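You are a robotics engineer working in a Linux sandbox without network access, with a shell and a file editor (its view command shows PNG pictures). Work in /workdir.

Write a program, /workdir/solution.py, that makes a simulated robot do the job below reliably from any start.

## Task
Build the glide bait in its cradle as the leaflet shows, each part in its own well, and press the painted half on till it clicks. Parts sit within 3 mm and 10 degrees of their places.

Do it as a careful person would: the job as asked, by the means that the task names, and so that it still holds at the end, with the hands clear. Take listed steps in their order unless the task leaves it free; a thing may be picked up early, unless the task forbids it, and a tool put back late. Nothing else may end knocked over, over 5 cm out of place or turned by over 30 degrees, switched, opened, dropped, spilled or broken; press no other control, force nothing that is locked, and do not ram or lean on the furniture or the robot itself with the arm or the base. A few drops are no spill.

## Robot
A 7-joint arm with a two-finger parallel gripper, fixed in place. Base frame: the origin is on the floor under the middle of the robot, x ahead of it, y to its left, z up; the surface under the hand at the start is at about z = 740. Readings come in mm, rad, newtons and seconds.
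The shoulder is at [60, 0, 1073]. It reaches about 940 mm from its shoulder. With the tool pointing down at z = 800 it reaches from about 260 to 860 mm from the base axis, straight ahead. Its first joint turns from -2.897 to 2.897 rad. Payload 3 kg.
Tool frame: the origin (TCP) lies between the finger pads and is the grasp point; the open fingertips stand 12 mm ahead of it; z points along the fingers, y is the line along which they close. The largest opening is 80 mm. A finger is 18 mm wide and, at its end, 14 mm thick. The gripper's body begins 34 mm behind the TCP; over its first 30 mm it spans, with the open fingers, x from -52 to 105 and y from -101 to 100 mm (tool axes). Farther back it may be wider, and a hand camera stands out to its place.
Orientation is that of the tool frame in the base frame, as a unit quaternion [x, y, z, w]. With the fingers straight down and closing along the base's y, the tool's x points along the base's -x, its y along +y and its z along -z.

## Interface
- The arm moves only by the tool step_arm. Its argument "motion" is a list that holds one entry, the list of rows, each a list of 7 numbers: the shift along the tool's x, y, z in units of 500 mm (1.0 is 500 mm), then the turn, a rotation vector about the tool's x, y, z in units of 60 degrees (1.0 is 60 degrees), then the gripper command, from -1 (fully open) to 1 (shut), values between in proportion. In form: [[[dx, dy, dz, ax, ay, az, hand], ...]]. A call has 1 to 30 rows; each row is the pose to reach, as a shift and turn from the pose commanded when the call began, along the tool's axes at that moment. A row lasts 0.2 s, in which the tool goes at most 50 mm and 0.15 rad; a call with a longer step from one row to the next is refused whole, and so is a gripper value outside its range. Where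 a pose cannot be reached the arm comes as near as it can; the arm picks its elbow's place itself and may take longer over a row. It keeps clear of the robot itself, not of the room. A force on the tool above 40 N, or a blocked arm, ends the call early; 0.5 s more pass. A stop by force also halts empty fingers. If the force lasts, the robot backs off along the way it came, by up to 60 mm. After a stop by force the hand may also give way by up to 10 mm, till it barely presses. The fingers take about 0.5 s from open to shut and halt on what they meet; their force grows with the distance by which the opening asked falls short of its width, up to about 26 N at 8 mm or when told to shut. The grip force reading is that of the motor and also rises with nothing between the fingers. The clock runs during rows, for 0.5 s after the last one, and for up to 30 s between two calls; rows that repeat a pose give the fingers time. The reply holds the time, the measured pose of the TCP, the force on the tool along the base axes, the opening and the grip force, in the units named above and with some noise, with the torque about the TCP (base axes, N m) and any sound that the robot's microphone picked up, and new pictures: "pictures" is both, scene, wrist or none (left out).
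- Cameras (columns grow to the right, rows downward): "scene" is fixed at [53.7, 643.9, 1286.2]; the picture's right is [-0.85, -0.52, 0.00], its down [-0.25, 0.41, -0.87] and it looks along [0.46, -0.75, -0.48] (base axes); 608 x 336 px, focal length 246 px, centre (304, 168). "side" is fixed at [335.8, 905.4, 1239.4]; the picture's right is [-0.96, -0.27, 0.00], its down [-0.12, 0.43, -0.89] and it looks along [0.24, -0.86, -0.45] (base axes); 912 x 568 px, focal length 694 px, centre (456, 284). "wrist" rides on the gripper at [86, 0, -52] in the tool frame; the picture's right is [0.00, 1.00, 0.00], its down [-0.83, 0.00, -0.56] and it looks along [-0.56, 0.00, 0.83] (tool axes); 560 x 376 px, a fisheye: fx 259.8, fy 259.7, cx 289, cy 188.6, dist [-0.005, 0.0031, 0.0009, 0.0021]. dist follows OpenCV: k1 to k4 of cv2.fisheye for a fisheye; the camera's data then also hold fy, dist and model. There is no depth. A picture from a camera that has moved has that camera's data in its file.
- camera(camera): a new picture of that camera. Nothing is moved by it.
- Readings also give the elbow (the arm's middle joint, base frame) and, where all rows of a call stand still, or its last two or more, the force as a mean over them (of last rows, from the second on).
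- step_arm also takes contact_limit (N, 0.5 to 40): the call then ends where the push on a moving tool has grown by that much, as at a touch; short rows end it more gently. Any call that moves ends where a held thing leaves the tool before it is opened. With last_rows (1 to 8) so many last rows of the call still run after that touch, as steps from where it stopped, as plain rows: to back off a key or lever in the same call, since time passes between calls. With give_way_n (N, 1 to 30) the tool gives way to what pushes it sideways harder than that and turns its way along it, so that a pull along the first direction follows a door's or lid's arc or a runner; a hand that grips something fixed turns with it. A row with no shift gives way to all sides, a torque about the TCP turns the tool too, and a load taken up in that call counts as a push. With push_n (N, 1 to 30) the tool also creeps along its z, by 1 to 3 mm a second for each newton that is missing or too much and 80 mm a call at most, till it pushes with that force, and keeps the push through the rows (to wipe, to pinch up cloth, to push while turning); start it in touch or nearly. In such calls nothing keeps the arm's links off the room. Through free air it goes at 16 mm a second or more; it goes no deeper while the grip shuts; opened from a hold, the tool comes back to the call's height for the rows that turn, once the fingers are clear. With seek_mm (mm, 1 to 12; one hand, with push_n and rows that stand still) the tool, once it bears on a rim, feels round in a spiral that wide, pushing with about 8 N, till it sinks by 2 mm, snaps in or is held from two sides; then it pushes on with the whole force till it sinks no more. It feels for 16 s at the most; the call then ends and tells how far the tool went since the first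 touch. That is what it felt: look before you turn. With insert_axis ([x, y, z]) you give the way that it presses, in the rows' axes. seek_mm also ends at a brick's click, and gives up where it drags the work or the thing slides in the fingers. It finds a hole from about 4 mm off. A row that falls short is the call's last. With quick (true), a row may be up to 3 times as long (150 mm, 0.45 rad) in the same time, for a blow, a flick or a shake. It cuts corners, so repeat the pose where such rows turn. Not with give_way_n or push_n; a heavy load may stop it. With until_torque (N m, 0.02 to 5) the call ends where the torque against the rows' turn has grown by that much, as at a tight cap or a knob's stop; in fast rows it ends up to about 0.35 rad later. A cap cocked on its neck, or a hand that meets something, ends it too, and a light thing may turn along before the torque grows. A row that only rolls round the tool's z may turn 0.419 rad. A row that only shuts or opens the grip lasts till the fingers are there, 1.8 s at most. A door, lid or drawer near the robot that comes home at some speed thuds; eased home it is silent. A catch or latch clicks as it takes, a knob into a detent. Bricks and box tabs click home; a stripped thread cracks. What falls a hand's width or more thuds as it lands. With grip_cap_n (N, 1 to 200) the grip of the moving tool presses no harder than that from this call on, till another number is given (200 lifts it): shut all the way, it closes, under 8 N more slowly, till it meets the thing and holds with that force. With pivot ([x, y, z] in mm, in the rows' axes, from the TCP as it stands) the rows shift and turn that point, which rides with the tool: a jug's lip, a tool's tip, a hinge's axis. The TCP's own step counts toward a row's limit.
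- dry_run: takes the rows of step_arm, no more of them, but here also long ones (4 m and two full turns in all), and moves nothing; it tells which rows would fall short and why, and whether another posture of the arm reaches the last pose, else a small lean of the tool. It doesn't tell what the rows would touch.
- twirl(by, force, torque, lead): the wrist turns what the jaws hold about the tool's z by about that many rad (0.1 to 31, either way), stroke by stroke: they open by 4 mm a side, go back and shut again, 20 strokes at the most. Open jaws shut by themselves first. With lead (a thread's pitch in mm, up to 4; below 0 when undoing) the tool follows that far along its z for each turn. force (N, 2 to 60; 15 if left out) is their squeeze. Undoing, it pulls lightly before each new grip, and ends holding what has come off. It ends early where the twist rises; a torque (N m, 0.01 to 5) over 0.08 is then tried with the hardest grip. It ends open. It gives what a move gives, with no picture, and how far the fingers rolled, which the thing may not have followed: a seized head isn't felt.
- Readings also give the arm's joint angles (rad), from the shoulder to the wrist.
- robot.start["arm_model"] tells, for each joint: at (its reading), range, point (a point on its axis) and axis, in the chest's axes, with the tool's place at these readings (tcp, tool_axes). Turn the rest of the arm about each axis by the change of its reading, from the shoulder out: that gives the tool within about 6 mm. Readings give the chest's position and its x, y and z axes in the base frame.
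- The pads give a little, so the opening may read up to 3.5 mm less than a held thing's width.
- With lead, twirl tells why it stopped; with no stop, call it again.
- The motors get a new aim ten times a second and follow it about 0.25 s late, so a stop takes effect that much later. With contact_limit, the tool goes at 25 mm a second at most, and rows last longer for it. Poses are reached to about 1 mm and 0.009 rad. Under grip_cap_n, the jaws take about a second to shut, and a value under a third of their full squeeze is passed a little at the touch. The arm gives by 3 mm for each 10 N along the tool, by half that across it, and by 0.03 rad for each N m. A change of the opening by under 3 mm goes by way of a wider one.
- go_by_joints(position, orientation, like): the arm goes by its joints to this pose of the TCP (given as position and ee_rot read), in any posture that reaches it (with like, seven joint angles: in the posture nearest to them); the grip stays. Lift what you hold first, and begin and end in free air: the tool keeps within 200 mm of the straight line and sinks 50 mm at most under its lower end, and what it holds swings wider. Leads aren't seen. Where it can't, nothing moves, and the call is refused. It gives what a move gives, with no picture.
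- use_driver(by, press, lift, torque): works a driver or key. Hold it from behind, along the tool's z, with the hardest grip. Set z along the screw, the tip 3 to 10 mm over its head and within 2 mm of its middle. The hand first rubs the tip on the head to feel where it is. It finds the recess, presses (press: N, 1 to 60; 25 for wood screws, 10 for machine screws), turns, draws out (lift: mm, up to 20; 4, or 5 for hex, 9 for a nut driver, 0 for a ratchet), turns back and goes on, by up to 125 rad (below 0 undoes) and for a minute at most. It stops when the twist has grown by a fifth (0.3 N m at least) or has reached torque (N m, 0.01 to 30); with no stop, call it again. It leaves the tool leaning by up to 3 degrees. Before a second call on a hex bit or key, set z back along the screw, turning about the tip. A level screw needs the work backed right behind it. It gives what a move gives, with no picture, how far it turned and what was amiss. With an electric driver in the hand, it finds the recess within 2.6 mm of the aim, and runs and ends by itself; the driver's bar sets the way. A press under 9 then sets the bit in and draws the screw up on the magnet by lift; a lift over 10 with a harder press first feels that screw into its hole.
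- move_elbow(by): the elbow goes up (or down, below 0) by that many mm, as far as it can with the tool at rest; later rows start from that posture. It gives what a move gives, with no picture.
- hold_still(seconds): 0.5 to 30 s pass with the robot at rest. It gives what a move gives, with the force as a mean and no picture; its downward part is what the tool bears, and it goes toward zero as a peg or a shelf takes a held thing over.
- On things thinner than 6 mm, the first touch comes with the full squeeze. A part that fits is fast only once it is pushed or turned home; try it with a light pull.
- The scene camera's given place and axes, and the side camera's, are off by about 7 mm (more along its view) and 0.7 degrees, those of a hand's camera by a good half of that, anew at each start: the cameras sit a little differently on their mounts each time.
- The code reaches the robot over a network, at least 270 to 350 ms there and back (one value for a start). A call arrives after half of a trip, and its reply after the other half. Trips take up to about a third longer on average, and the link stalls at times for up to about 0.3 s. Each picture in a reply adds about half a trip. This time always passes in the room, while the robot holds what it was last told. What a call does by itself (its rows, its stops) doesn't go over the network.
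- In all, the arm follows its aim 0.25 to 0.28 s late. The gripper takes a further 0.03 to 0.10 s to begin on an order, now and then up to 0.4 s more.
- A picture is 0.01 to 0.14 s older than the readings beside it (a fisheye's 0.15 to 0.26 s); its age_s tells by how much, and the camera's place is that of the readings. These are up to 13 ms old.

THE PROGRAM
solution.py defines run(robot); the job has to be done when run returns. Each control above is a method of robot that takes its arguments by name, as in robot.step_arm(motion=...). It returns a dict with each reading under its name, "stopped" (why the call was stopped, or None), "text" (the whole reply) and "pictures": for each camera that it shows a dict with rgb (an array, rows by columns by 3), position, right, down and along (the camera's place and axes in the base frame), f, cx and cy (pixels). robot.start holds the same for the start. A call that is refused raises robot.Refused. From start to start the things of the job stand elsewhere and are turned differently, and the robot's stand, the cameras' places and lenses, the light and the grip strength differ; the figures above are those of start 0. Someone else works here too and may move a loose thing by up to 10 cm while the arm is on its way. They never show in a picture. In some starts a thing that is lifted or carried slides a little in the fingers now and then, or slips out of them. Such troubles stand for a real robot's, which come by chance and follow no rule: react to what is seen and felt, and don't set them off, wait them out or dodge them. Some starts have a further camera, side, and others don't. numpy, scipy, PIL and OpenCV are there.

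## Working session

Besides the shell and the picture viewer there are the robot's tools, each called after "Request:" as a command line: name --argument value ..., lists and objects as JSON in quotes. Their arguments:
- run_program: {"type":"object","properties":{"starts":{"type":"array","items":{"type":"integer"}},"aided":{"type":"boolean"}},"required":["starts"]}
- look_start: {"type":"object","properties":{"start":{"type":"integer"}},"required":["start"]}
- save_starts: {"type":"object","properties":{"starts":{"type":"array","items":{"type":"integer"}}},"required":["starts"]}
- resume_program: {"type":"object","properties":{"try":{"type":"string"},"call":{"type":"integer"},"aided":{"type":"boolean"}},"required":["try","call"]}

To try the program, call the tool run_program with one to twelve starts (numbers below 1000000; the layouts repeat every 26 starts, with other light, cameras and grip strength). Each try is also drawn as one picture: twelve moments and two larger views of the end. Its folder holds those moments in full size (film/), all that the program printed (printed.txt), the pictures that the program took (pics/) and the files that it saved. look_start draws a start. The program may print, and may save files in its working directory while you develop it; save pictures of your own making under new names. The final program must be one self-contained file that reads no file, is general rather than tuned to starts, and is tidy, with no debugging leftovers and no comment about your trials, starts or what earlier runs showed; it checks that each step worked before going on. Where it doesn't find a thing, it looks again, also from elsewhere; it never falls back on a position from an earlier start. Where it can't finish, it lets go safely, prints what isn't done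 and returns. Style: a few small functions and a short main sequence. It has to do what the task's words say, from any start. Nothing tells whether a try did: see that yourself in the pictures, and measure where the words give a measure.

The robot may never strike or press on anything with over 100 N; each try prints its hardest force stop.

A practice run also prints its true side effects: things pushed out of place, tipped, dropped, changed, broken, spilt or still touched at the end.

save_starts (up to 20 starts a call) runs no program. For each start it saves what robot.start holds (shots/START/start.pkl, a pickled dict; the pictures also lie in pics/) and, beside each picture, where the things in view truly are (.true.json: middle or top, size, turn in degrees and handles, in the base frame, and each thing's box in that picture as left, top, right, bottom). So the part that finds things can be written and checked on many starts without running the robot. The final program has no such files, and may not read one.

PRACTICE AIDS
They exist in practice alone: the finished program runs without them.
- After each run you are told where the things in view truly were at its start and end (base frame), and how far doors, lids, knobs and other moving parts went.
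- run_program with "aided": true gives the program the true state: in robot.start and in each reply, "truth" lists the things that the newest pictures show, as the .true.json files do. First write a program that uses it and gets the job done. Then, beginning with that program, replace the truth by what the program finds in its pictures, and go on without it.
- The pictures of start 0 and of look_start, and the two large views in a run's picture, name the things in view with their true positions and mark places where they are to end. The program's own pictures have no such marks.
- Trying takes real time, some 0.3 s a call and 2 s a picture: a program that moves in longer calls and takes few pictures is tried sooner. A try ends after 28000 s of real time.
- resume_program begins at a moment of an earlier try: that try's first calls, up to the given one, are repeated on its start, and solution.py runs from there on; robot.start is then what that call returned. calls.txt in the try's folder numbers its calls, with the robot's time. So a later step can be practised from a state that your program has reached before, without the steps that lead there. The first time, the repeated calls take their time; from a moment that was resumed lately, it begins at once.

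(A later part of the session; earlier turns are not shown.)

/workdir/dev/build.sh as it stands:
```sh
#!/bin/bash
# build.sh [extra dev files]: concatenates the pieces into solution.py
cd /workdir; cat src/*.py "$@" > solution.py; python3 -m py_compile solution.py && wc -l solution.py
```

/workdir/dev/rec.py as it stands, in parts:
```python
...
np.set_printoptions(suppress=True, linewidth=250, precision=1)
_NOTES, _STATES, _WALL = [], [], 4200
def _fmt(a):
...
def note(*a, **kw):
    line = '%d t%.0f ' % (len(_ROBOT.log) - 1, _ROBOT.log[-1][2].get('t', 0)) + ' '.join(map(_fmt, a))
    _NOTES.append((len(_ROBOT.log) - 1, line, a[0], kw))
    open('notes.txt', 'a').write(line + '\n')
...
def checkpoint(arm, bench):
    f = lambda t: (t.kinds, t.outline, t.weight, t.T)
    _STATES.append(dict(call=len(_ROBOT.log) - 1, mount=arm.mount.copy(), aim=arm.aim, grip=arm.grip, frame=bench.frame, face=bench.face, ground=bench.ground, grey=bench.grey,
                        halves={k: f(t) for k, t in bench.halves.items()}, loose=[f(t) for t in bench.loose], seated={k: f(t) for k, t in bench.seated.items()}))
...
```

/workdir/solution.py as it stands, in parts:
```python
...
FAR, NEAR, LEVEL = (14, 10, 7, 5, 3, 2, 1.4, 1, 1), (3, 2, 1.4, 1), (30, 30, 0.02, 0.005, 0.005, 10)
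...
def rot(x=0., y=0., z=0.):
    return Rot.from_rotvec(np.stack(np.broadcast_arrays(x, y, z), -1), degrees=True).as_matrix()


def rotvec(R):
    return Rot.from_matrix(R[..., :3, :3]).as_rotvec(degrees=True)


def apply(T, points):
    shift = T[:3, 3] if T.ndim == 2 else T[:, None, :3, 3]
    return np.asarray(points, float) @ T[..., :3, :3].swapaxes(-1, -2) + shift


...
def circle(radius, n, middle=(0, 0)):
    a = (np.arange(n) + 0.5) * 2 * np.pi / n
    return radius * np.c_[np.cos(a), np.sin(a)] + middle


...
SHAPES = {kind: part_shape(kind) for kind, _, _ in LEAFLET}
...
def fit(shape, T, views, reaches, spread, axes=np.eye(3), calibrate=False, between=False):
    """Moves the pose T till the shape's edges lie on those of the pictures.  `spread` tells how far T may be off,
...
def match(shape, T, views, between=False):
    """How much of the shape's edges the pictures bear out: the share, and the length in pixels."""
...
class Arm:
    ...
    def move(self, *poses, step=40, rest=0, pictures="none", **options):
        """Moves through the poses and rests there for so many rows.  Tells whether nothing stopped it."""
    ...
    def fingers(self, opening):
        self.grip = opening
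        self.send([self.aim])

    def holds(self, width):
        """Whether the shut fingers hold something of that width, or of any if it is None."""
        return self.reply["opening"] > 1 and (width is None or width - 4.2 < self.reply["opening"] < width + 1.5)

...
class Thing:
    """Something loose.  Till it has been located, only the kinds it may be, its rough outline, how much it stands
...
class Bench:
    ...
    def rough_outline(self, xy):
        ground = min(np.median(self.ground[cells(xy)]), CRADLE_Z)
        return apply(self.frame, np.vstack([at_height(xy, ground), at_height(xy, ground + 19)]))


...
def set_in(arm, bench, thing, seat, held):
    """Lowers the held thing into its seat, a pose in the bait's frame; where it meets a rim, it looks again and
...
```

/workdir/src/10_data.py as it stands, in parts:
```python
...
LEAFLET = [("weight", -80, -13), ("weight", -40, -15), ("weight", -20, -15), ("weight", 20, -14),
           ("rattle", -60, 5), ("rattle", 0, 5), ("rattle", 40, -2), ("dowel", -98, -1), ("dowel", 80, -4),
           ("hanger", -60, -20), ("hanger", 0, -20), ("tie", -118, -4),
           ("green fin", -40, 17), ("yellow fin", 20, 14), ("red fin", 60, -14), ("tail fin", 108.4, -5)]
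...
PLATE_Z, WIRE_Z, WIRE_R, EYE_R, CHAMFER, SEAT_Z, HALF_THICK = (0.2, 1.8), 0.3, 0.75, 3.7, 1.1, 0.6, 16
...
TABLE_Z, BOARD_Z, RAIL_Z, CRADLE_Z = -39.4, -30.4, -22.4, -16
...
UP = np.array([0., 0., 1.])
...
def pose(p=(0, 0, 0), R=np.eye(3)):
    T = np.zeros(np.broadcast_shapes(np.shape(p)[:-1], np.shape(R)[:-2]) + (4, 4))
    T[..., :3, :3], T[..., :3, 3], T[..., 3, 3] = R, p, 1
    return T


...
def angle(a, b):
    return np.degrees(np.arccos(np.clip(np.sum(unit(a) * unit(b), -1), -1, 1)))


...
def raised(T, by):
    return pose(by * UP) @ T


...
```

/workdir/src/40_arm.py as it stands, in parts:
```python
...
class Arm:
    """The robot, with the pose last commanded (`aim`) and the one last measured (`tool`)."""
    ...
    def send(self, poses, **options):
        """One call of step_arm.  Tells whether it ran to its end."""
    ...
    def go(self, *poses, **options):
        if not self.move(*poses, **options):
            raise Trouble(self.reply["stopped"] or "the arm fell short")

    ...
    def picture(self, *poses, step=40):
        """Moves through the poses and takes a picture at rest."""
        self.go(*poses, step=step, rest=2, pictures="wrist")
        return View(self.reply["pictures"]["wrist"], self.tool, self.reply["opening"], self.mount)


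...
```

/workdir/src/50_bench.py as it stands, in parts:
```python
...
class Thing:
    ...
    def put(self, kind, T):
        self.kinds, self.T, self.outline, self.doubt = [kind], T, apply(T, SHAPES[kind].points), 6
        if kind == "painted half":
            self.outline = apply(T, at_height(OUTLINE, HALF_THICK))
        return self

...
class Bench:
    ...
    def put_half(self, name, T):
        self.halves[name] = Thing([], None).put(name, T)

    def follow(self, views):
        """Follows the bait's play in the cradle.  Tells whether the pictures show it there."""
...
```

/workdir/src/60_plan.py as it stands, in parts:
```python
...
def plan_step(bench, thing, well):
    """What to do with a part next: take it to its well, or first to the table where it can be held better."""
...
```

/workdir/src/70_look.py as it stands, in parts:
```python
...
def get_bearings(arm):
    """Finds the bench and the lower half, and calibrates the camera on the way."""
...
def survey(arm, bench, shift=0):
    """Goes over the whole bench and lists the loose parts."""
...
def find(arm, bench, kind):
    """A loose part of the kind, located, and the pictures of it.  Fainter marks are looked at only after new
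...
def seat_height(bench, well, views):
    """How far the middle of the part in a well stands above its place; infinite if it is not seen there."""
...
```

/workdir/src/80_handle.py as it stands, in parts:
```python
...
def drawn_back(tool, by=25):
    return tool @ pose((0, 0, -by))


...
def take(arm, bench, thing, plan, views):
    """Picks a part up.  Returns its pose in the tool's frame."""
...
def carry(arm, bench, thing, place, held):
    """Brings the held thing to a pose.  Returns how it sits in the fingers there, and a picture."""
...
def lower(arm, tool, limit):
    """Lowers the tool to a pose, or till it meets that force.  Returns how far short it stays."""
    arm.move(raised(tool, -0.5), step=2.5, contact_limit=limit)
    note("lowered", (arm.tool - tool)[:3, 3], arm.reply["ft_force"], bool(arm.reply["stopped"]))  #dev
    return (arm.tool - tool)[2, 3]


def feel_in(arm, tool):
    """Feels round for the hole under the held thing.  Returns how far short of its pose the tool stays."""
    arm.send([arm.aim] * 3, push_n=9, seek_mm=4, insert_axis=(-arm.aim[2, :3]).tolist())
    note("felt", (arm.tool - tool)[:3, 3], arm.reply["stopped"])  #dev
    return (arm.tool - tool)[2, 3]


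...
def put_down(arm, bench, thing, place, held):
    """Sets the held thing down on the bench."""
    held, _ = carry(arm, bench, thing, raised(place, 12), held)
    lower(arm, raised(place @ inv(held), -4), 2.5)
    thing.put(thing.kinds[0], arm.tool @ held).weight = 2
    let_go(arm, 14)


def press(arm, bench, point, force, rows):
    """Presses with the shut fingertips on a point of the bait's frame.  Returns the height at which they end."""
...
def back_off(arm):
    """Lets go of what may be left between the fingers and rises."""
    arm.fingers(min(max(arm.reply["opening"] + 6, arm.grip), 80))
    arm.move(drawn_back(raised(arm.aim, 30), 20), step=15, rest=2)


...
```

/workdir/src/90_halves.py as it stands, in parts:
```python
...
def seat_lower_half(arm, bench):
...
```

View /tmp/o.png

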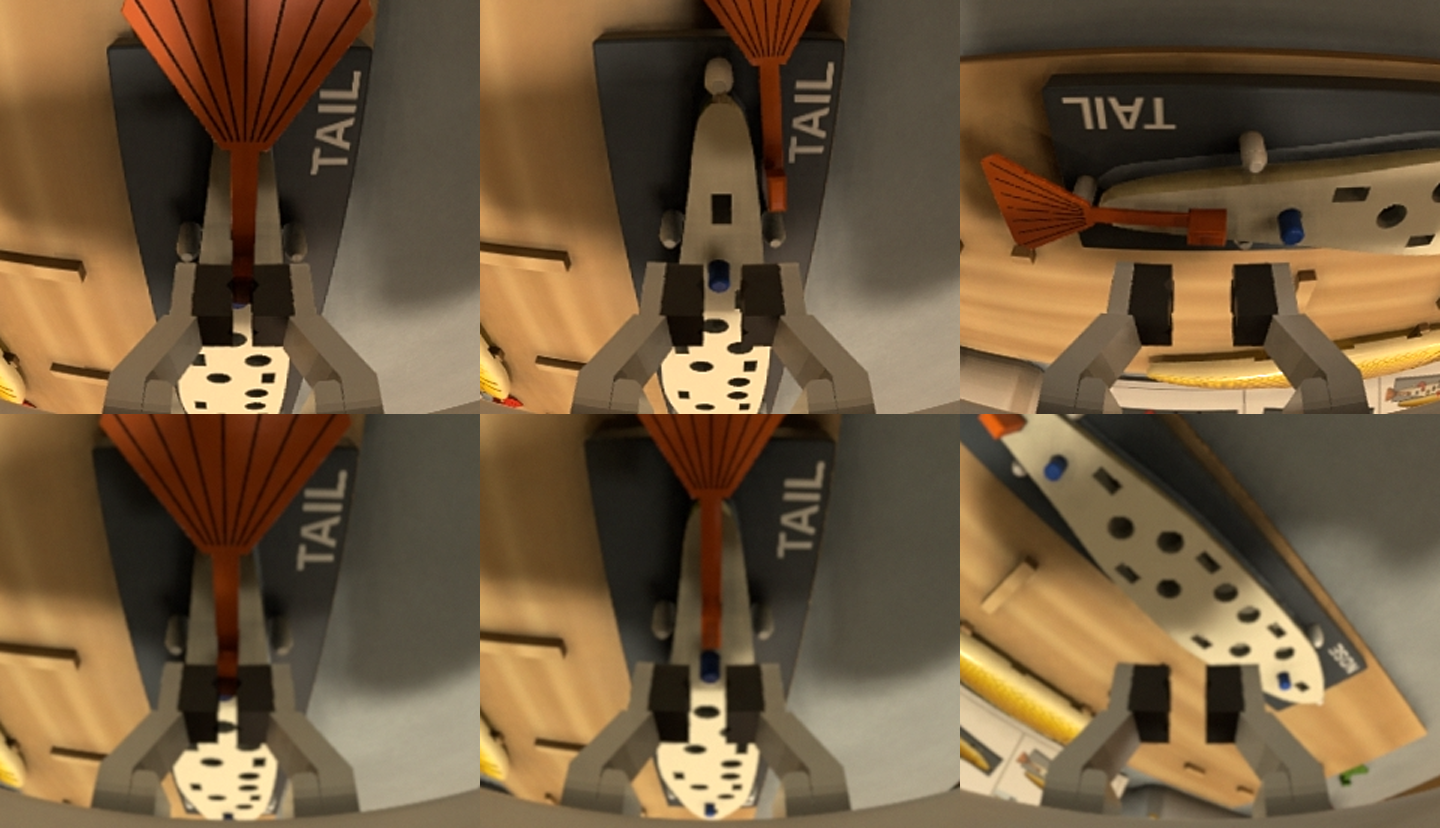

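```bash
cd /workdir && sed -i 's/self.go(\*poses, step=step, rest=2, pictures="wrist")/self.go(*poses, step=step, rest=4, pictures="wrist")/' src/40_arm.py && cat > /tmp/exp.py <<'E'


_grips = grips
_WIDTH = [6]
def grips(kind):
    h, w, c = _grips(kind)
    return h, w, c + 3 * (w != _WIDTH[0])

def _truth(arm):
    return [(t["centre"], t.get("tilt"), t.get("yaw")) for t in arm.reply.get("truth", []) if "tail" in t["name"]]

def run(robot):
    arm = Arm(robot)
    bench = get_bearings(arm)
    seat_lower_half(arm, bench)
    bench.put_half("painted half", bench.frame @ pose((0, 195, RAIL_Z)))
    survey(arm, bench)
    checkpoint(arm, bench)
    well = LEAFLET[15]
    for width, variant in [(6, "B"), (6, "C"), (6, "A"), (12, "B"), (12, "A"), (6, "D"), (6, "C"), (6, "B"), (12, "C"), (6, "D")]:
        _WIDTH[0] = width
        try:
            for _ in range(3):
                thing, views = find(arm, bench, well[0])
                plan = plan_step(bench, thing, well)
                held = take(arm, bench, thing, plan, views)
                if plan.into_well: break
                put_down(arm, bench, thing, plan.place, held)
            seat = inv(bench.face) @ plan.place
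            held, view = carry(arm, bench, thing, raised(bench.face @ seat, 17), held)
            bench.follow([view])
            tool = bench.face @ seat @ inv(held)
            arm.go(raised(tool, 14))
            short = lower(arm, tool, 6)
            if short > 3.3:
                feel_in(arm, tool)
            if variant == "B":
                arm.go(raised(arm.aim, (arm.tool - arm.aim)[2, 3] + 0.5), rest=3)
            if variant == "D":
                arm.go(raised(arm.aim, (arm.tool - arm.aim)[2, 3] + 2), rest=3)
            if variant == "C":
                arm.send([arm.aim] * 8, grip_cap_n=1.5)
            note("before", arm.reply["ft_force"], (arm.tool - tool)[:3, 3], arm.reply["opening"], arm.reply["gripper_force"])
            arm.grip = plan.width + 5
            arm.send([arm.aim] * 5, pictures="wrist")
            note("opened", _truth(arm))
            view = arm.picture(drawn_back(arm.aim, 5), step=1)
            note("back5", _truth(arm))
            view = arm.picture(drawn_back(arm.aim, 20), step=10)
            arm.send([arm.aim], grip_cap_n=200)
            seat_height(bench, well, [view])
            note("RESULT", plan.width, variant, "lean %.0f" % angle((plan.place @ plan.grip)[:3, 2], -UP), _truth(arm))
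            thing.put(well[0], bench.well(well))
            if variant in "AB" and plan.width == 6:
                press(arm, bench, (*well[1:], 9 + SEAT_Z), 3, 5)
                arm.picture(arm.aim)
                note("PRESSED", _truth(arm))
            thing.weight, thing.doubt = 3, 8
        except Trouble as trouble:
            note("TROUBLE", trouble)
            back_off(arm)
E
dev/build.sh /tmp/exp.py dev/rec.py
```

```text
1610 solution.py
```

Request:
run_program --starts '[15,0,3]' --aided true

```text
start 15: the program ran to its end; ended at 1003 s after 230 calls; force stops 0; side effects: none; picture: runs/018_start15/film.png
truly, at the start (base frame, mm): lower bait half middle [661.0, 199.0, 765.0], turned -90.0 degrees; grey lead weight middle [623.0, -231.0, 749.0], turned -154.0 degrees; grey lead weight middle [642.0, -77.0, 758.0], turned -41.0 degrees; grey lead weight middle [727.0, -131.0, 758.0], turned 145.0 degrees; grey lead weight middle [786.0, -143.0, 758.0], turned 103.0 degrees; brass rattle middle [614.0, -149.0, 758.0], turned 144.0 degrees; brass rattle middle [607.0, -111.0, 758.0], turned 114.0 degrees; brass rattle middle [628.0, -185.0, 749.0], turned -7.0 degrees; blue dowel middle [662.0, 22.0, 758.0], turned -110.0 degrees; blue dowel middle [578.0, -10.0, 758.0], turned -39.0 degrees; short hook hanger middle [525.0, -92.0, 754.0], turned 65.0 degrees; short hook hanger middle [630.0, -304.0, 749.0], turned 157.0 degrees; long line tie middle [767.0, 2.0, 758.0], turned 73.0 degrees; green back fin middle [521.0, 425.0, 754.0], turned 163.0 degrees; yellow back fin middle [589.0, 412.0, 754.0], turned -83.0 degrees; red belly fin middle [768.0, 381.0, 754.0], turned -101.0 degrees
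truly, at the end (base frame, mm): lower bait half middle [558.0, 199.0, 771.0], turned -90.0 degrees; grey lead weight middle [623.0, -231.0, 749.0], turned -154.0 degrees; grey lead weight middle [642.0, -77.0, 758.0], turned -41.0 degrees; grey lead weight middle [727.0, -131.0, 758.0], turned 145.0 degrees; grey lead weight middle [786.0, -143.0, 758.0], turned 103.0 degrees; brass rattle middle [614.0, -149.0, 758.0], turned 144.0 degrees; brass rattle middle [607.0, -111.0, 758.0], turned 114.0 degrees; brass rattle middle [628.0, -185.0, 749.0], turned -7.0 degrees; blue dowel middle [662.0, 22.0, 758.0], turned -110.0 degrees; blue dowel middle [578.0, -10.0, 758.0], turned -39.0 degrees; short hook hanger middle [525.0, -92.0, 754.0], turned 65.0 degrees; short hook hanger middle [630.0, -304.0, 749.0], turned 157.0 degrees; long line tie middle [767.0, 2.0, 758.0], turned 73.0 degrees; green back fin middle [521.0, 424.0, 754.0], turned 163.0 degrees; yellow back fin middle [589.0, 411.0, 754.0], turned -83.0 degrees; red belly fin middle [768.0, 381.0, 754.0], turned -101.0 degrees
Traceback (most recent call last):
  File "solution.py", line 1607, in run
    try: _run(r)
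         ~~~~^^^
  File "solution.py", line 1531, in run
    held = take(arm, bench, thing, plan, views)
  File "solution.py", line 1231, in take
    arm.fingers(plan.opening)
    ~~~~~~~~~~~^^^^^^^^^^^^^^
  File "solution.py", line 647, in fingers
    self.send([self.aim])
    ~~~~~~~~~^^^^^^^^^^^^
  File "solution.py", line 618, in send
    self.reply = self.robot.step_arm(motion=[rows.tolist()], **options)
                 ~~~~~~~~~~~~~~~~~~~^^^^^^^^^^^^^^^^^^^^^^^^^^^^^^^^^^^
  File "solution.py", line 1600, in call
    if _tm.time() - s.t0 > _WALL: raise RuntimeError('wall cap')
                                  ^^^^^^^^^^^^^^^^^^^^^^^^^^^^^^
RuntimeError: wall cap

calls 230 pictures 150 cpu 2983 wall 4294 sim 1002.4

start 0: the program ran to its end; ended at 384 s after 96 calls; force stops 0; side effects: none; picture: runs/018_start0/film.png
truly, at the start (base frame, mm): lower bait half middle [661.0, 49.0, 765.0], turned -90.0 degrees; grey lead weight middle [492.0, -214.0, 746.0], turned -91.0 degrees; grey lead weight middle [688.0, -318.0, 758.0], turned 177.0 degrees; grey lead weight middle [671.0, -151.0, 758.0], turned 145.0 degrees; grey lead weight middle [648.0, -239.0, 758.0], turned -127.0 degrees; brass rattle middle [604.0, -284.0, 758.0], turned 156.0 degrees; brass rattle middle [739.0, -327.0, 749.0], turned 147.0 degrees; brass rattle middle [615.0, -328.0, 749.0], turned -90.0 degrees; blue dowel middle [800.0, -151.0, 749.0], turned -116.0 degrees; blue dowel middle [610.0, -174.0, 758.0], turned -76.0 degrees; short hook hanger middle [796.0, -185.0, 750.0], turned 66.0 degrees; short hook hanger middle [577.0, -204.0, 754.0], turned 57.0 degrees; long line tie middle [497.0, -365.0, 749.0], turned 53.0 degrees; green back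 fin middle [616.0, 447.0, 745.0], turned 125.0 degrees; yellow back fin middle [721.0, 440.0, 747.0], turned 47.0 degrees; red belly fin middle [659.0, 325.0, 754.0], turned -71.0 degrees
truly, at the end (base frame, mm): lower bait half middle [558.0, 49.0, 771.0], turned -91.0 degrees; grey lead weight middle [492.0, -214.0, 746.0], turned -91.0 degrees; grey lead weight middle [688.0, -318.0, 758.0], turned 177.0 degrees; grey lead weight middle [671.0, -151.0, 758.0], turned 145.0 degrees; grey lead weight middle [648.0, -239.0, 758.0], turned -127.0 degrees; brass rattle middle [604.0, -284.0, 758.0], turned 156.0 degrees; brass rattle middle [739.0, -327.0, 749.0], turned 147.0 degrees; brass rattle middle [615.0, -328.0, 749.0], turned -90.0 degrees; blue dowel middle [800.0, -151.0, 749.0], turned -116.0 degrees; blue dowel middle [610.0, -174.0, 758.0], turned -76.0 degrees; short hook hanger middle [796.0, -185.0, 750.0], turned 66.0 degrees; short hook hanger middle [577.0, -204.0, 754.0], turned 57.0 degrees; long line tie middle [497.0, -365.0, 749.0], turned 53.0 degrees; green back fin middle [616.0, 447.0, 745.0], turned 125.0 degrees; yellow back fin middle [721.0, 440.0, 747.0], turned 47.0 degrees; red belly fin middle [659.0, 325.0, 754.0], turned -71.0 degrees
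Traceback (most recent call last):
  File "solution.py", line 1607, in run
    try: _run(r)
         ~~~~^^^
  File "solution.py", line 1531, in run
    held = take(arm, bench, thing, plan, views)
  File "solution.py", line 1231, in take
    arm.fingers(plan.opening)
                ^^^^^^^^^^^^
AttributeError: 'NoneType' object has no attribute 'opening'

calls 96 pictures 62 cpu 845 wall 1553 sim 383.2

start 3: the program ran to its end; ended at 1110 s after 238 calls; force stops 0; side effects: none; picture: runs/018_start3/film.png
truly, at the start (base frame, mm): lower bait half middle [661.0, 99.0, 765.0], turned -90.0 degrees; grey lead weight middle [608.0, -188.0, 758.0], turned 126.0 degrees; grey lead weight middle [734.0, -97.0, 758.0], turned 109.0 degrees; grey lead weight middle [562.0, -307.0, 749.0], turned 116.0 degrees; grey lead weight middle [637.0, -151.0, 758.0], turned -178.0 degrees; brass rattle middle [803.0, 133.0, 749.0], turned 156.0 degrees; brass rattle middle [669.0, -191.0, 758.0], turned -160.0 degrees; brass rattle middle [601.0, -261.0, 758.0], turned -93.0 degrees; blue dowel middle [558.0, -82.0, 758.0], turned -40.0 degrees; blue dowel middle [778.0, -117.0, 758.0], turned -49.0 degrees; short hook hanger middle [569.0, -230.0, 754.0], turned -170.0 degrees; short hook hanger middle [574.0, -370.0, 749.0], turned -60.0 degrees; long line tie middle [780.0, -289.0, 750.0], turned 104.0 degrees; green back fin middle [676.0, 483.0, 748.0], turned -85.0 degrees; yellow back fin middle [567.0, 440.0, 754.0], turned 161.0 degrees; red belly fin middle [557.0, 306.0, 754.0], turned 174.0 degrees
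truly, at the end (base frame, mm): lower bait half middle [557.0, 98.0, 771.0], turned -90.0 degrees; grey lead weight middle [651.0, -226.0, 758.0], turned 127.0 degrees; grey lead weight middle [734.0, -97.0, 758.0], turned 109.0 degrees; grey lead weight middle [562.0, -307.0, 749.0], turned 116.0 degrees; grey lead weight middle [637.0, -151.0, 758.0], turned -178.0 degrees; brass rattle middle [803.0, 133.0, 749.0], turned 156.0 degrees; brass rattle middle [669.0, -191.0, 758.0], turned -160.0 degrees; brass rattle middle [601.0, -261.0, 758.0], turned -93.0 degrees; blue dowel middle [568.0, -75.0, 753.0], turned -54.0 degrees; blue dowel middle [778.0, -117.0, 758.0], turned -49.0 degrees; short hook hanger middle [569.0, -230.0, 754.0], turned -170.0 degrees; short hook hanger middle [574.0, -370.0, 749.0], turned -60.0 degrees; long line tie middle [780.0, -289.0, 750.0], turned 104.0 degrees; green back fin middle [676.0, 483.0, 748.0], turned -85.0 degrees; yellow back fin middle [567.0, 440.0, 754.0], turned 161.0 degrees; red belly fin middle [557.0, 306.0, 754.0], turned 174.0 degrees
Traceback (most recent call last):
  File "solution.py", line 1607, in run
    try: _run(r)
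         ~~~~^^^
  File "solution.py", line 1531, in run
    held = take(arm, bench, thing, plan, views)
  File "solution.py", line 1231, in take
    arm.fingers(plan.opening)
                ^^^^^^^^^^^^
AttributeError: 'NoneType' object has no attribute 'opening'

calls 238 pictures 178 cpu 2984 wall 4349 sim 1109.4
```

```bash
cd /workdir; for r in 15 0 3; do echo == $r; grep -E "before|opened|back5|RESULT|PRESSED|TROUBLE|lowered|felt|see |seat" runs/018_start$r/notes.txt | sed 's/  */ /g' | cut -c1-150; done
```

```text
== 15
22 t84 lowered [0. 0.1 1.3] (0.00 -0.90 0.70) True
50 t180 see (tail fin) 1.00 tail fin [-344.6 -1. -20.1] up [-0.24 0.01 0.97] 0.89 [ 0.9 -1.1]
60 t222 lowered [0.6 0.6 7.2] (0.50 1.30 1.40) True
61 t230 felt [-2.2 2.7 0.7] stopped in row 3: it sank and bears again, or is held from two sides; the commanded pose is now the measured one
62 t232 before (0.30 -1.40 0.70) [-2.2 2.7 0.7] 5.00 25.10
63 t234 opened (((550.00 54.00 779.00) 27 -94.00))
64 t236 back5 (((549.00 54.00 779.00) 30 -95.00))
66 t240 seat tail fin [ 0.03 -0.71 0.08] [ 2.6 1.3 -0.3] (0.18 620.86)
66 t240 RESULT 6 B lean 6 (((536.00 50.00 766.00) 11 -87.00))
69 t248 lowered [-1. 0.1 -0.8] (0.40 0.20 -0.40) False
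72 t253 PRESSED ()
74 t259 see (tail fin) 3 tail fin [114.5 -25.4 -5.1] up [-0.19 -0.02 -0.98] 0.92 [ 0.7 -0.9]
81 t290 lowered [ 0.5 -1.7 0.8] (0.10 0.20 2.50) False
85 t299 see (tail fin) 2 tail fin [ 91.6 -159.3 -29.1] up [-0.1 -0.01 -0.99] 0.90 [ 0.7 -1. ]
92 t326 lowered [ 0.2 -0.9 4.4] (-2.30 -1.30 4.80) True
96 t335 see (tail fin) 2 tail fin [ 0.6 -159.5 -29.3] up [-0.12 -0.01 0.99] 0.89 [ 0.7 -0.8]
104 t361 lowered [ 1.5 -2.2 7.7] (-1.30 0.30 3.30) True
105 t366 felt [0.05 0.84 0.2 ] stopped in row 3: it sank and bears again, or is held from two sides; the commanded pose is now the measured one
106 t368 before (-1.10 0.00 2.60) [0.35 0.74 0. ] 6.10 2.60
107 t371 opened (((543.00 48.00 772.00) 33 -103.00))
108 t374 back5 (((543.00 48.00 772.00) 32 -103.00))
110 t377 seat tail fin [ 0.1 -0.2 -2. ] [-1.8 -1.1 -0.9] (0.31 601.06)
110 t377 RESULT 6 C lean 0 (((543.00 48.00 772.00) 33 -103.00))
112 t383 see (tail fin) 3 tail fin [174.8 -20. -5.6] up [0.03 0.09 1. ] 0.50 [ 0.8 -0.9]
113 t406 see (tail fin) 3 tail fin [171.5 -24.6 -9. ] up [ 0.19 0.43 -0.88] 0.43 [ 0.6 -1. ]
114 t439 see (tail fin) 3 tail fin [115.9 -7.4 -4.2] up [-0.2 0.03 0.98] 0.45 [ 0.3 -0.4]
136 t540 see (tail fin) 1.00 tail fin [117.2 -4.5 -18.8] up [-0.01 0.07 1. ] 0.48 [ 0.5 -0.5]
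137 t552 see (tail fin) 1.00 tail fin [181.1 -14.6 -24.3] up [0.54 0.82 0.18] 0.47 [ 0.7 -0.9]
138 t586 see (tail fin) 1.00 tail fin [185.4 -10.6 -23.9] up [0.56 0.8 0.21] 0.43 [ 0.7 -0.9]
160 t688 see (tail fin) 1.00 tail fin [124.1 -26.9 -18.7] up [-0.16 0.05 0.99] 0.62 [ 0.7 -0.9]
163 t701 TROUBLE the fingers met something on their way
167 t710 see (tail fin) 1.00 tail fin [119.4 -30. -5.5] up [-0.23 0.04 0.97] 0.91 [ 0.7 -1. ]
175 t737 lowered [0.5 0.14 0.88] (-0.60 -0.30 -0.10) False
176 t739 before (0.10 0.10 0.40) [0.7 0.1 2.1] 10.90 25.40
177 t741 opened ()
178 t744 back5 ()
180 t747 seat tail fin [ 0.35 -0.01 0.43] [-0.5 12.3 -0.1] (0.86 527.97)
180 t747 RESULT 12 B lean 0 ()
182 t753 see (tail fin) 3 tail fin [108.9 -6.2 8.8] up [-0.22 0. 0.98] 0.89 [ 0.7 -0.9]
190 t779 lowered [0.25 0.01 0.58] (-0.40 0.00 -0.40) False
190 t779 before (-0.40 0.00 -0.40) [0.25 0.01 0.58] 10.90 24.80
191 t781 opened ()
192 t784 back5 ()
194 t787 seat tail fin [-0.2 -1. 2. ] [-4.8 8.8 -1.6] (0.75 563.41)
194 t787 RESULT 12 A lean 0 ()
196 t793 see (tail fin) 3 tail fin [107.4 -5.7 9.7] up [-0.22 -0. 0.98] 0.86 [ 0.6 -1. ]
204 t823 lowered [ 0.41 -0.02 0.79] (-0.10 2.60 0.60) False
205 t824 before (0.10 0.60 -0.90) [0.5 0.2 4.5] 5.10 25.40
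206 t827 opened (((548.00 44.00 773.00) 31 -95.00))
207 t830 back5 (((545.00 43.00 771.00) 31 -97.00))
209 t833 seat tail fin [-0.01 -0.26 -0.85] [-0.6 9.3 -0.7] (0.34 612.45)
209 t833 RESULT 6 D lean 0 (((545.00 43.00 771.00) 31 -97.00))
211 t839 see (tail fin) 3 tail fin [183.1 -14.7 -4. ] up [-0.1 -0.04 0.99] 0.56 [ 0.8 -0.9]
212 t856 see (tail fin) 3 tail fin [166.3 -17.1 -7.7] up [ 0.24 0.48 -0.84] 0.46 [ 0.8 -0.7]
213 t889 see (tail fin) 3 tail fin [120.2 -10.7 -2.6] up [-0.21 -0.06 0.98] 0.54 [ 0.6 -0.9]
221 t937 lowered [0.5 0.8 1.3] (-0.90 -1.10 4.70) False
222 t939 before (0.20 -1.20 2.70) [0.9 0.7 1.3] 6.10 3.00
223 t941 opened (((557.00 37.00 772.00) 32 -84.00))
224 t944 back5 (((557.00 37.00 772.00) 32 -84.00))
226 t948 seat tail fin [ 0.2 0.3 -5.2] [-1.6 1.4 0.4] (0.38 562.37)
226 t948 RESULT 6 C lean 12 (((557.00 37.00 772.00) 32 -84.00))
228 t953 see (tail fin) 3 tail fin [174. -0.9 -9.2] up [ 0.05 -0.11 0.99] 0.49 [ 0.6 -0.8]
229 t970 see (tail fin) 3 tail fin [187.4 -3.7 -13.7] up [ 0.35 -0.93 -0.07] 0.48 [ 0.7 -1.1]
230 t1002 see (tail fin) 3 tail fin [125.6 -6. -3.1] up [-0.2 -0.02 -0.98] 0.54 [ 0.2 -0.2]
== 0
22 t85 lowered [-0.06 0.38 0.84] (-1.00 -0.50 1.70) False
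49 t181 see (tail fin) 1.00 tail fin [-297.6 10.8 -20. ] up [-0.15 0.03 0.99] 0.86 [ 0.9 -1.2]
57 t207 lowered [-0.1 -0.8 8.8] (-0.50 0.30 3.20) True
58 t213 felt [-1.3 2.7 0.2] stopped in row 3: it sank and bears again, or is held from two sides; the commanded pose is now the measured one
59 t215 before (-0.40 -0.30 0.10) [-1.3 2.6 0.6] 5.00 25.20
60 t217 opened (((553.00 -94.00 780.00) 11 -90.00))
61 t220 back5 (((553.00 -94.00 780.00) 11 -90.00))
63 t223 seat tail fin [-1.5 -1. 1.2] [ 2.7 4.5 -0.7] (0.80 603.11)
63 t223 RESULT 6 B lean 0 (((553.00 -94.00 780.00) 11 -90.00))
66 t231 lowered [-0.5 -0.5 2.4] (-0.10 -0.30 0.10) True
69 t236 PRESSED ()
71 t242 see (tail fin) 3 tail fin [108.2 -6.2 8. ] up [-0.2 0.01 0.98] 0.84 [ 0.7 -0.9]
79 t275 lowered [ 0.3 -0.7 8.3] (-0.80 0.30 3.00) True
80 t281 felt [-0.5 2.6 0.3] stopped in row 3: it sank and bears again, or is held from two sides; the commanded pose is now the measured one
81 t283 before (-0.40 0.00 3.00) [-0.3 2.4 0.2] 5.90 3.00
82 t286 opened (((540.00 -103.00 771.00) 31 -110.00))
83 t289 back5 (((540.00 -103.00 771.00) 31 -110.00))
85 t292 seat tail fin [ 0.1 -0.3 1.3] [ 0.5 8. -0.4] (0.26 612.54)
85 t292 RESULT 6 C lean 0 (((540.00 -103.00 771.00) 31 -110.00))
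87 t298 see (tail fin) 3 tail fin [117.9 -3.5 -3.1] up [-0.29 0.12 -0.95] 0.65 [ 0.5 -0.4]
90 t325 TROUBLE the fingers met something on their way
94 t334 see (tail fin) 3 tail fin [114. -16. -3.] up [-0.24 0.16 0.96] 0.57 [ 0.5 -0.5]
95 t351 see (tail fin) 3 tail fin [116.2 -16. -0.9] up [-0.18 0.58 -0.8 ] 0.45 [ 0.2 -0.2]
96 t383 see (tail fin) 3 tail fin [112.9 -8.5 -14.1] up [-0.2 -0.05 0.98] 0.52 [ 0.3 -0.3]
== 3
22 t84 lowered [-0.69 0.26 0.22] (-0.60 -0.20 1.10) True
49 t182 see (tail fin) 1.00 tail fin [-277.1 -53.2 -20. ] up [-0.1 0.01 -0.99] 0.92 [ 0.8 -1. ]
57 t214 lowered [0.5 0.1 4.8] (-0.20 0.00 1.80) True
61 t224 see (tail fin) 2 tail fin [ -89.7 -159.9 -29.5] up [-0.12 0. 0.99] 0.91 [ 0.7 -0.7]
69 t250 lowered [-0.56 0.89 0.28] (0.30 -0.10 0.20) True
70 t251 before (0.30 0.20 0.60) [-0.66 0.89 0.28] 5.30 31.80
71 t254 opened ()
72 t257 back5 ()
74 t260 seat tail fin [0.1 0.7 6.9] [-1.1 -0.1 0.6] (0.29 647.67)
74 t260 RESULT 6 B lean 0 ()
77 t267 lowered [-0.8 0.3 13. ] (-0.30 -0.50 2.10) True
80 t272 PRESSED ()
82 t278 see (tail fin) 3 tail fin [118.1 -2.1 -2.5] up [-0.14 0.13 -0.98] 0.58 [ 0.4 -1. ]
83 t299 see (tail fin) 3 tail fin [121.3 -4.4 9.3] up [-0.35 0.39 0.85] 0.64 [ 0.7 -1.1]
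91 t348 lowered [-0.28 -0.19 0.81] (-0.90 0.00 2.40) True
92 t350 before (0.30 0.30 0.40) [-0.28 -0.09 0.81] 5.80 3.30
93 t353 opened ()
94 t356 back5 ()
96 t359 seat tail fin [ 0. -0.6 -1.7] [-0.4 0.1 -1.4] (0.33 560.00)
96 t359 RESULT 6 C lean 6 ()
98 t364 see (tail fin) 3 tail fin [182.1 -15.2 -8. ] up [-0.06 0.08 -1. ] 0.52 [ 0.7 -1.1]
99 t385 see (tail fin) 3 tail fin [176.9 -20. -7.5] up [0.1 0.54 0.84] 0.47 [ 0.7 -1.1]
100 t418 see (tail fin) 3 tail fin [176.7 -20.1 -7.8] up [0.1 0.49 0.86] 0.47 [ 0.7 -0.9]
122 t524 see (tail fin) 1.00 tail fin [119.5 -3.1 -14.9] up [-0.24 -0.08 0.97] 0.54 [ 0.7 -1. ]
123 t536 see (tail fin) 1.00 tail fin [124.8 0.1 -3.6] up [-0.16 0.66 0.74] 0.48 [ 0.3 -0.3]
124 t569 see (tail fin) 1.00 tail fin [120.7 -21.8 -11.8] up [-0.11 0.43 -0.9 ] 0.47 [ 0.3 -0.1]
146 t676 see (tail fin) 1.00 tail fin [122.3 -22. -9.6] up [-0.17 -0.16 0.97] 0.73 [ 0.7 -0.9]
153 t700 lowered [0.2 0.38 0.53] (0.00 -0.20 -0.50) False
157 t709 see (tail fin) 2 tail fin [ 89.5 -162.9 -29.3] up [-0.1 -0.01 -1. ] 0.91 [ 0.7 -1. ]
164 t733 lowered [-0.6 0. 4.3] (-1.90 -0.20 4.00) True
168 t742 see (tail fin) 2 tail fin [ -0. -160.5 -29.4] up [-0.12 -0. 0.99] 0.92 [ 0.6 -0.8]
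176 t768 lowered [-0.33 0.89 -0.01] (-0.20 0.70 0.40) True
176 t768 before (-0.20 0.70 0.40) [-0.33 0.89 -0.01] 4.90 31.80
177 t771 opened ()
178 t774 back5 ()
180 t777 seat tail fin [ 0. 0.1 -2.2] [0.65 0.12 0.24] (0.29 557.78)
180 t777 RESULT 6 A lean 0 ()
183 t785 lowered [-0.2 -0.6 3.8] (-0.10 0.30 1.40) True
186 t790 PRESSED ()
188 t796 see (tail fin) 3 tail fin [126.1 1.2 -4.1] up [-0.21 0.04 0.98] 0.56 [ 0.6 -1. ]
189 t813 see (tail fin) 3 tail fin [127.6 1.1 -8.5] up [-0.06 -0.01 1. ] 0.48 [ 0.7 -0.6]
190 t846 see (tail fin) 3 tail fin [179.4 -18.1 -12.6] up [ 0.37 0.56 -0.74] 0.48 [ 0.7 -1.2]
212 t949 see (tail fin) 1.00 tail fin [176.5 -29.5 -20.5] up [-0.03 -0.1 0.99] 0.49 [ 0.7 -0.8]
213 t959 see (tail fin) 1.00 tail fin [191.9 -13.9 -24.4] up [ 0.36 -0.92 0.14] 0.50 [ 0.7 -1. ]
214 t992 see (tail fin) 1.00 tail fin [190.7 -15. -25.6] up [ 0.37 0.92 -0.08] 0.49 [ 0.7 -1. ]
237 t1099 see (tail fin) 1.00 tail fin [126.7 0. -22. ] up [-0.04 0.22 -0.98] 0.47 [ 0.4 -0.5]
238 t1109 see (tail fin) 1.00 tail fin [123.8 1. -19.2] up [-0.14 -0.02 0.99] 0.56 [ 0.7 -1. ]
```

```bash
cd /workdir && cat > /tmp/exp.py <<'E'


_grips = grips
def grips(kind):
    h, w, c = _grips(kind)
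    return h, w, c + 3 * (w != 12)

def tint_at(*a): return np.zeros(2)

def _truth(arm):
    return [(t["centre"], t.get("tilt"), t.get("yaw")) for t in arm.reply.get("truth", []) if "tail" in t["name"] or "lower" in t["name"]]

def run(robot):
    arm = Arm(robot)
    bench = get_bearings(arm)
    seat_lower_half(arm, bench)
    bench.put_half("painted half", bench.frame @ pose((0, 195, RAIL_Z)))
    xy = (-370, 28) if bench.frame[1, 3] > 150 else (-325, 0)
    bench.loose.append(Thing(["tail fin"], bench.rough_outline(circle(25, 8, xy)), 1, 20))
    checkpoint(arm, bench)
    well = LEAFLET[15]
    thing, views = find(arm, bench, well[0])
    plan = plan_step(bench, thing, well)
    note("plan", plan.into_well, plan.width, plan.grip[:3, 3])
    held = take(arm, bench, thing, plan, views)
    done, held = set_in(arm, bench, thing, inv(bench.face) @ plan.place, held)
    ex = bench.face[:3, 0]
    def look(what):
        view = arm.picture(arm.aim)
        bench.follow([view])
        place = bench.well(well)
        starts = [place @ pose((41, 0, 0)) @ pose(R=rot(y=a)) @ pose((-41, 0, 0)) for a in (0, 2, 4, 6, 8)]
        found = [fit(SHAPES[well[0]], T, [view], NEAR[1:], (1, 0.3, 1, 1, 2, 2), between=True) for T in starts]
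        T = max(found, key=lambda T: match(SHAPES[well[0]], T, [view], True)[0])
        note("LOOK", what, (inv(place) @ T)[:3, 3], rotvec(inv(place) @ T), match(SHAPES[well[0]], T, [view], True)[0], _truth(arm))
    for side, force in [(0, 0), (-1, 0), (1, 0), (-1, 0), (0, 0), (1, 10), (1, 25), (-1, 0), (1, 0), (-1, 0)]:
        note("TRIAL", side, force)
        if side:
            for _ in range(10):
                arm.go(pose(side * ex) @ arm.aim, rest=2)
                if -side * ex @ arm.reply["ft_force"] > 2.5: break
            note("pushed", apply(inv(bench.frame), arm.tool[:3, 3]), apply(inv(bench.frame), arm.aim[:3, 3]), arm.reply["ft_force"])
        arm.move(raised(arm.aim, -5), step=1, contact_limit=3)
        if force:
            keep = arm.aim
            arm.send([arm.aim] * 12, push_n=force)
            note("forced", arm.reply["ft_force"], arm.reply.get("heard"))
            arm.send([arm.aim] * 3, push_n=2)
            arm.aim = arm.aim
            arm.send([arm.aim] * 3)
        look("held")
        arm.fingers(18)
        arm.go(raised(arm.aim, 2.5), rest=15)
        look("free")
        arm.go(raised(arm.aim, -2.5), rest=2)
        arm.fingers(0)
        note("closed", arm.reply["opening"], arm.reply["ft_force"])
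        if not arm.holds(12): break
E
dev/build.sh /tmp/exp.py dev/rec.py; sed -i 's/_WALL = \[\], \[\], 4200/_WALL = [], [], 700/' solution.py
```

```text
1607 solution.py
```

Request:
run_program --starts '[15,0]' --aided true

```text
start 15: the program ran to its end; ended at 172 s after 45 calls; force stops 0; side effects: glide tail fin is still touched; picture: runs/019_start15/film.png
truly, at the start (base frame, mm): lower bait half middle [661.0, 199.0, 765.0], turned -90.0 degrees; grey lead weight middle [623.0, -231.0, 749.0], turned -154.0 degrees; grey lead weight middle [642.0, -77.0, 758.0], turned -41.0 degrees; grey lead weight middle [727.0, -131.0, 758.0], turned 145.0 degrees; grey lead weight middle [786.0, -143.0, 758.0], turned 103.0 degrees; brass rattle middle [614.0, -149.0, 758.0], turned 144.0 degrees; brass rattle middle [607.0, -111.0, 758.0], turned 114.0 degrees; brass rattle middle [628.0, -185.0, 749.0], turned -7.0 degrees; blue dowel middle [662.0, 22.0, 758.0], turned -110.0 degrees; blue dowel middle [578.0, -10.0, 758.0], turned -39.0 degrees; short hook hanger middle [525.0, -92.0, 754.0], turned 65.0 degrees; short hook hanger middle [630.0, -304.0, 749.0], turned 157.0 degrees; long line tie middle [767.0, 2.0, 758.0], turned 73.0 degrees; green back fin middle [521.0, 425.0, 754.0], turned 163.0 degrees; yellow back fin middle [589.0, 412.0, 754.0], turned -83.0 degrees; red belly fin middle [768.0, 381.0, 754.0], turned -101.0 degrees
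truly, at the end (base frame, mm): lower bait half middle [558.0, 199.0, 771.0], turned -90.0 degrees; grey lead weight middle [623.0, -231.0, 749.0], turned -154.0 degrees; grey lead weight middle [642.0, -77.0, 758.0], turned -41.0 degrees; grey lead weight middle [727.0, -131.0, 758.0], turned 145.0 degrees; grey lead weight middle [786.0, -143.0, 758.0], turned 103.0 degrees; brass rattle middle [614.0, -149.0, 758.0], turned 144.0 degrees; brass rattle middle [607.0, -111.0, 758.0], turned 113.0 degrees; blue dowel middle [662.0, 22.0, 758.0], turned -110.0 degrees; blue dowel middle [578.0, -10.0, 758.0], turned -40.0 degrees; short hook hanger middle [525.0, -92.0, 754.0], turned 65.0 degrees; short hook hanger middle [630.0, -304.0, 749.0], turned 157.0 degrees; long line tie middle [767.0, 2.0, 758.0], turned 73.0 degrees; green back fin middle [521.0, 425.0, 754.0], turned 163.0 degrees; yellow back fin middle [589.0, 412.0, 754.0], turned -83.0 degrees; red belly fin middle [768.0, 381.0, 754.0], turned -101.0 degrees; orange tail fin middle [410.0, 261.0, 745.0], turned -70.0 degrees
calls 45 pictures 26 cpu 68 wall 199 sim 171.6

start 0: the program ran to its end; ended at 411 s after 178 calls; force stops 0; side effects: glide tail fin is still touched; picture: runs/019_start0/film.png
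truly, at the start (base frame, mm): lower bait half middle [661.0, 49.0, 765.0], turned -90.0 degrees; grey lead weight middle [492.0, -214.0, 746.0], turned -91.0 degrees; grey lead weight middle [688.0, -318.0, 758.0], turned 177.0 degrees; grey lead weight middle [671.0, -151.0, 758.0], turned 145.0 degrees; grey lead weight middle [648.0, -239.0, 758.0], turned -127.0 degrees; brass rattle middle [604.0, -284.0, 758.0], turned 156.0 degrees; brass rattle middle [739.0, -327.0, 749.0], turned 147.0 degrees; brass rattle middle [615.0, -328.0, 749.0], turned -90.0 degrees; blue dowel middle [800.0, -151.0, 749.0], turned -116.0 degrees; blue dowel middle [610.0, -174.0, 758.0], turned -76.0 degrees; short hook hanger middle [796.0, -185.0, 750.0], turned 66.0 degrees; short hook hanger middle [577.0, -204.0, 754.0], turned 57.0 degrees; long line tie middle [497.0, -365.0, 749.0], turned 53.0 degrees; green back fin middle [616.0, 447.0, 745.0], turned 125.0 degrees; yellow back fin middle [721.0, 440.0, 747.0], turned 47.0 degrees; red belly fin middle [659.0, 325.0, 754.0], turned -71.0 degrees
truly, at the end (base frame, mm): lower bait half middle [558.0, 51.0, 772.0], turned -89.0 degrees; grey lead weight middle [492.0, -214.0, 746.0], turned -91.0 degrees; grey lead weight middle [688.0, -318.0, 758.0], turned 177.0 degrees; grey lead weight middle [671.0, -151.0, 758.0], turned 145.0 degrees; grey lead weight middle [648.0, -239.0, 758.0], turned -127.0 degrees; brass rattle middle [604.0, -284.0, 758.0], turned 156.0 degrees; brass rattle middle [739.0, -327.0, 749.0], turned 147.0 degrees; blue dowel middle [800.0, -151.0, 749.0], turned -116.0 degrees; blue dowel middle [610.0, -174.0, 758.0], turned -76.0 degrees; short hook hanger middle [796.0, -185.0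, 750.0], turned 66.0 degrees; short hook hanger middle [577.0, -204.0, 754.0], turned 57.0 degrees; long line tie middle [497.0, -365.0, 749.0], turned 53.0 degrees; green back fin middle [616.0, 447.0, 745.0], turned 125.0 degrees; yellow back fin middle [721.0, 441.0, 747.0], turned 48.0 degrees; red belly fin middle [659.0, 325.0, 754.0], turned -71.0 degrees; orange tail fin middle [555.0, -92.0, 781.0], turned -90.0 degrees
calls 178 pictures 44 cpu 57 wall 541 sim 410.5
```

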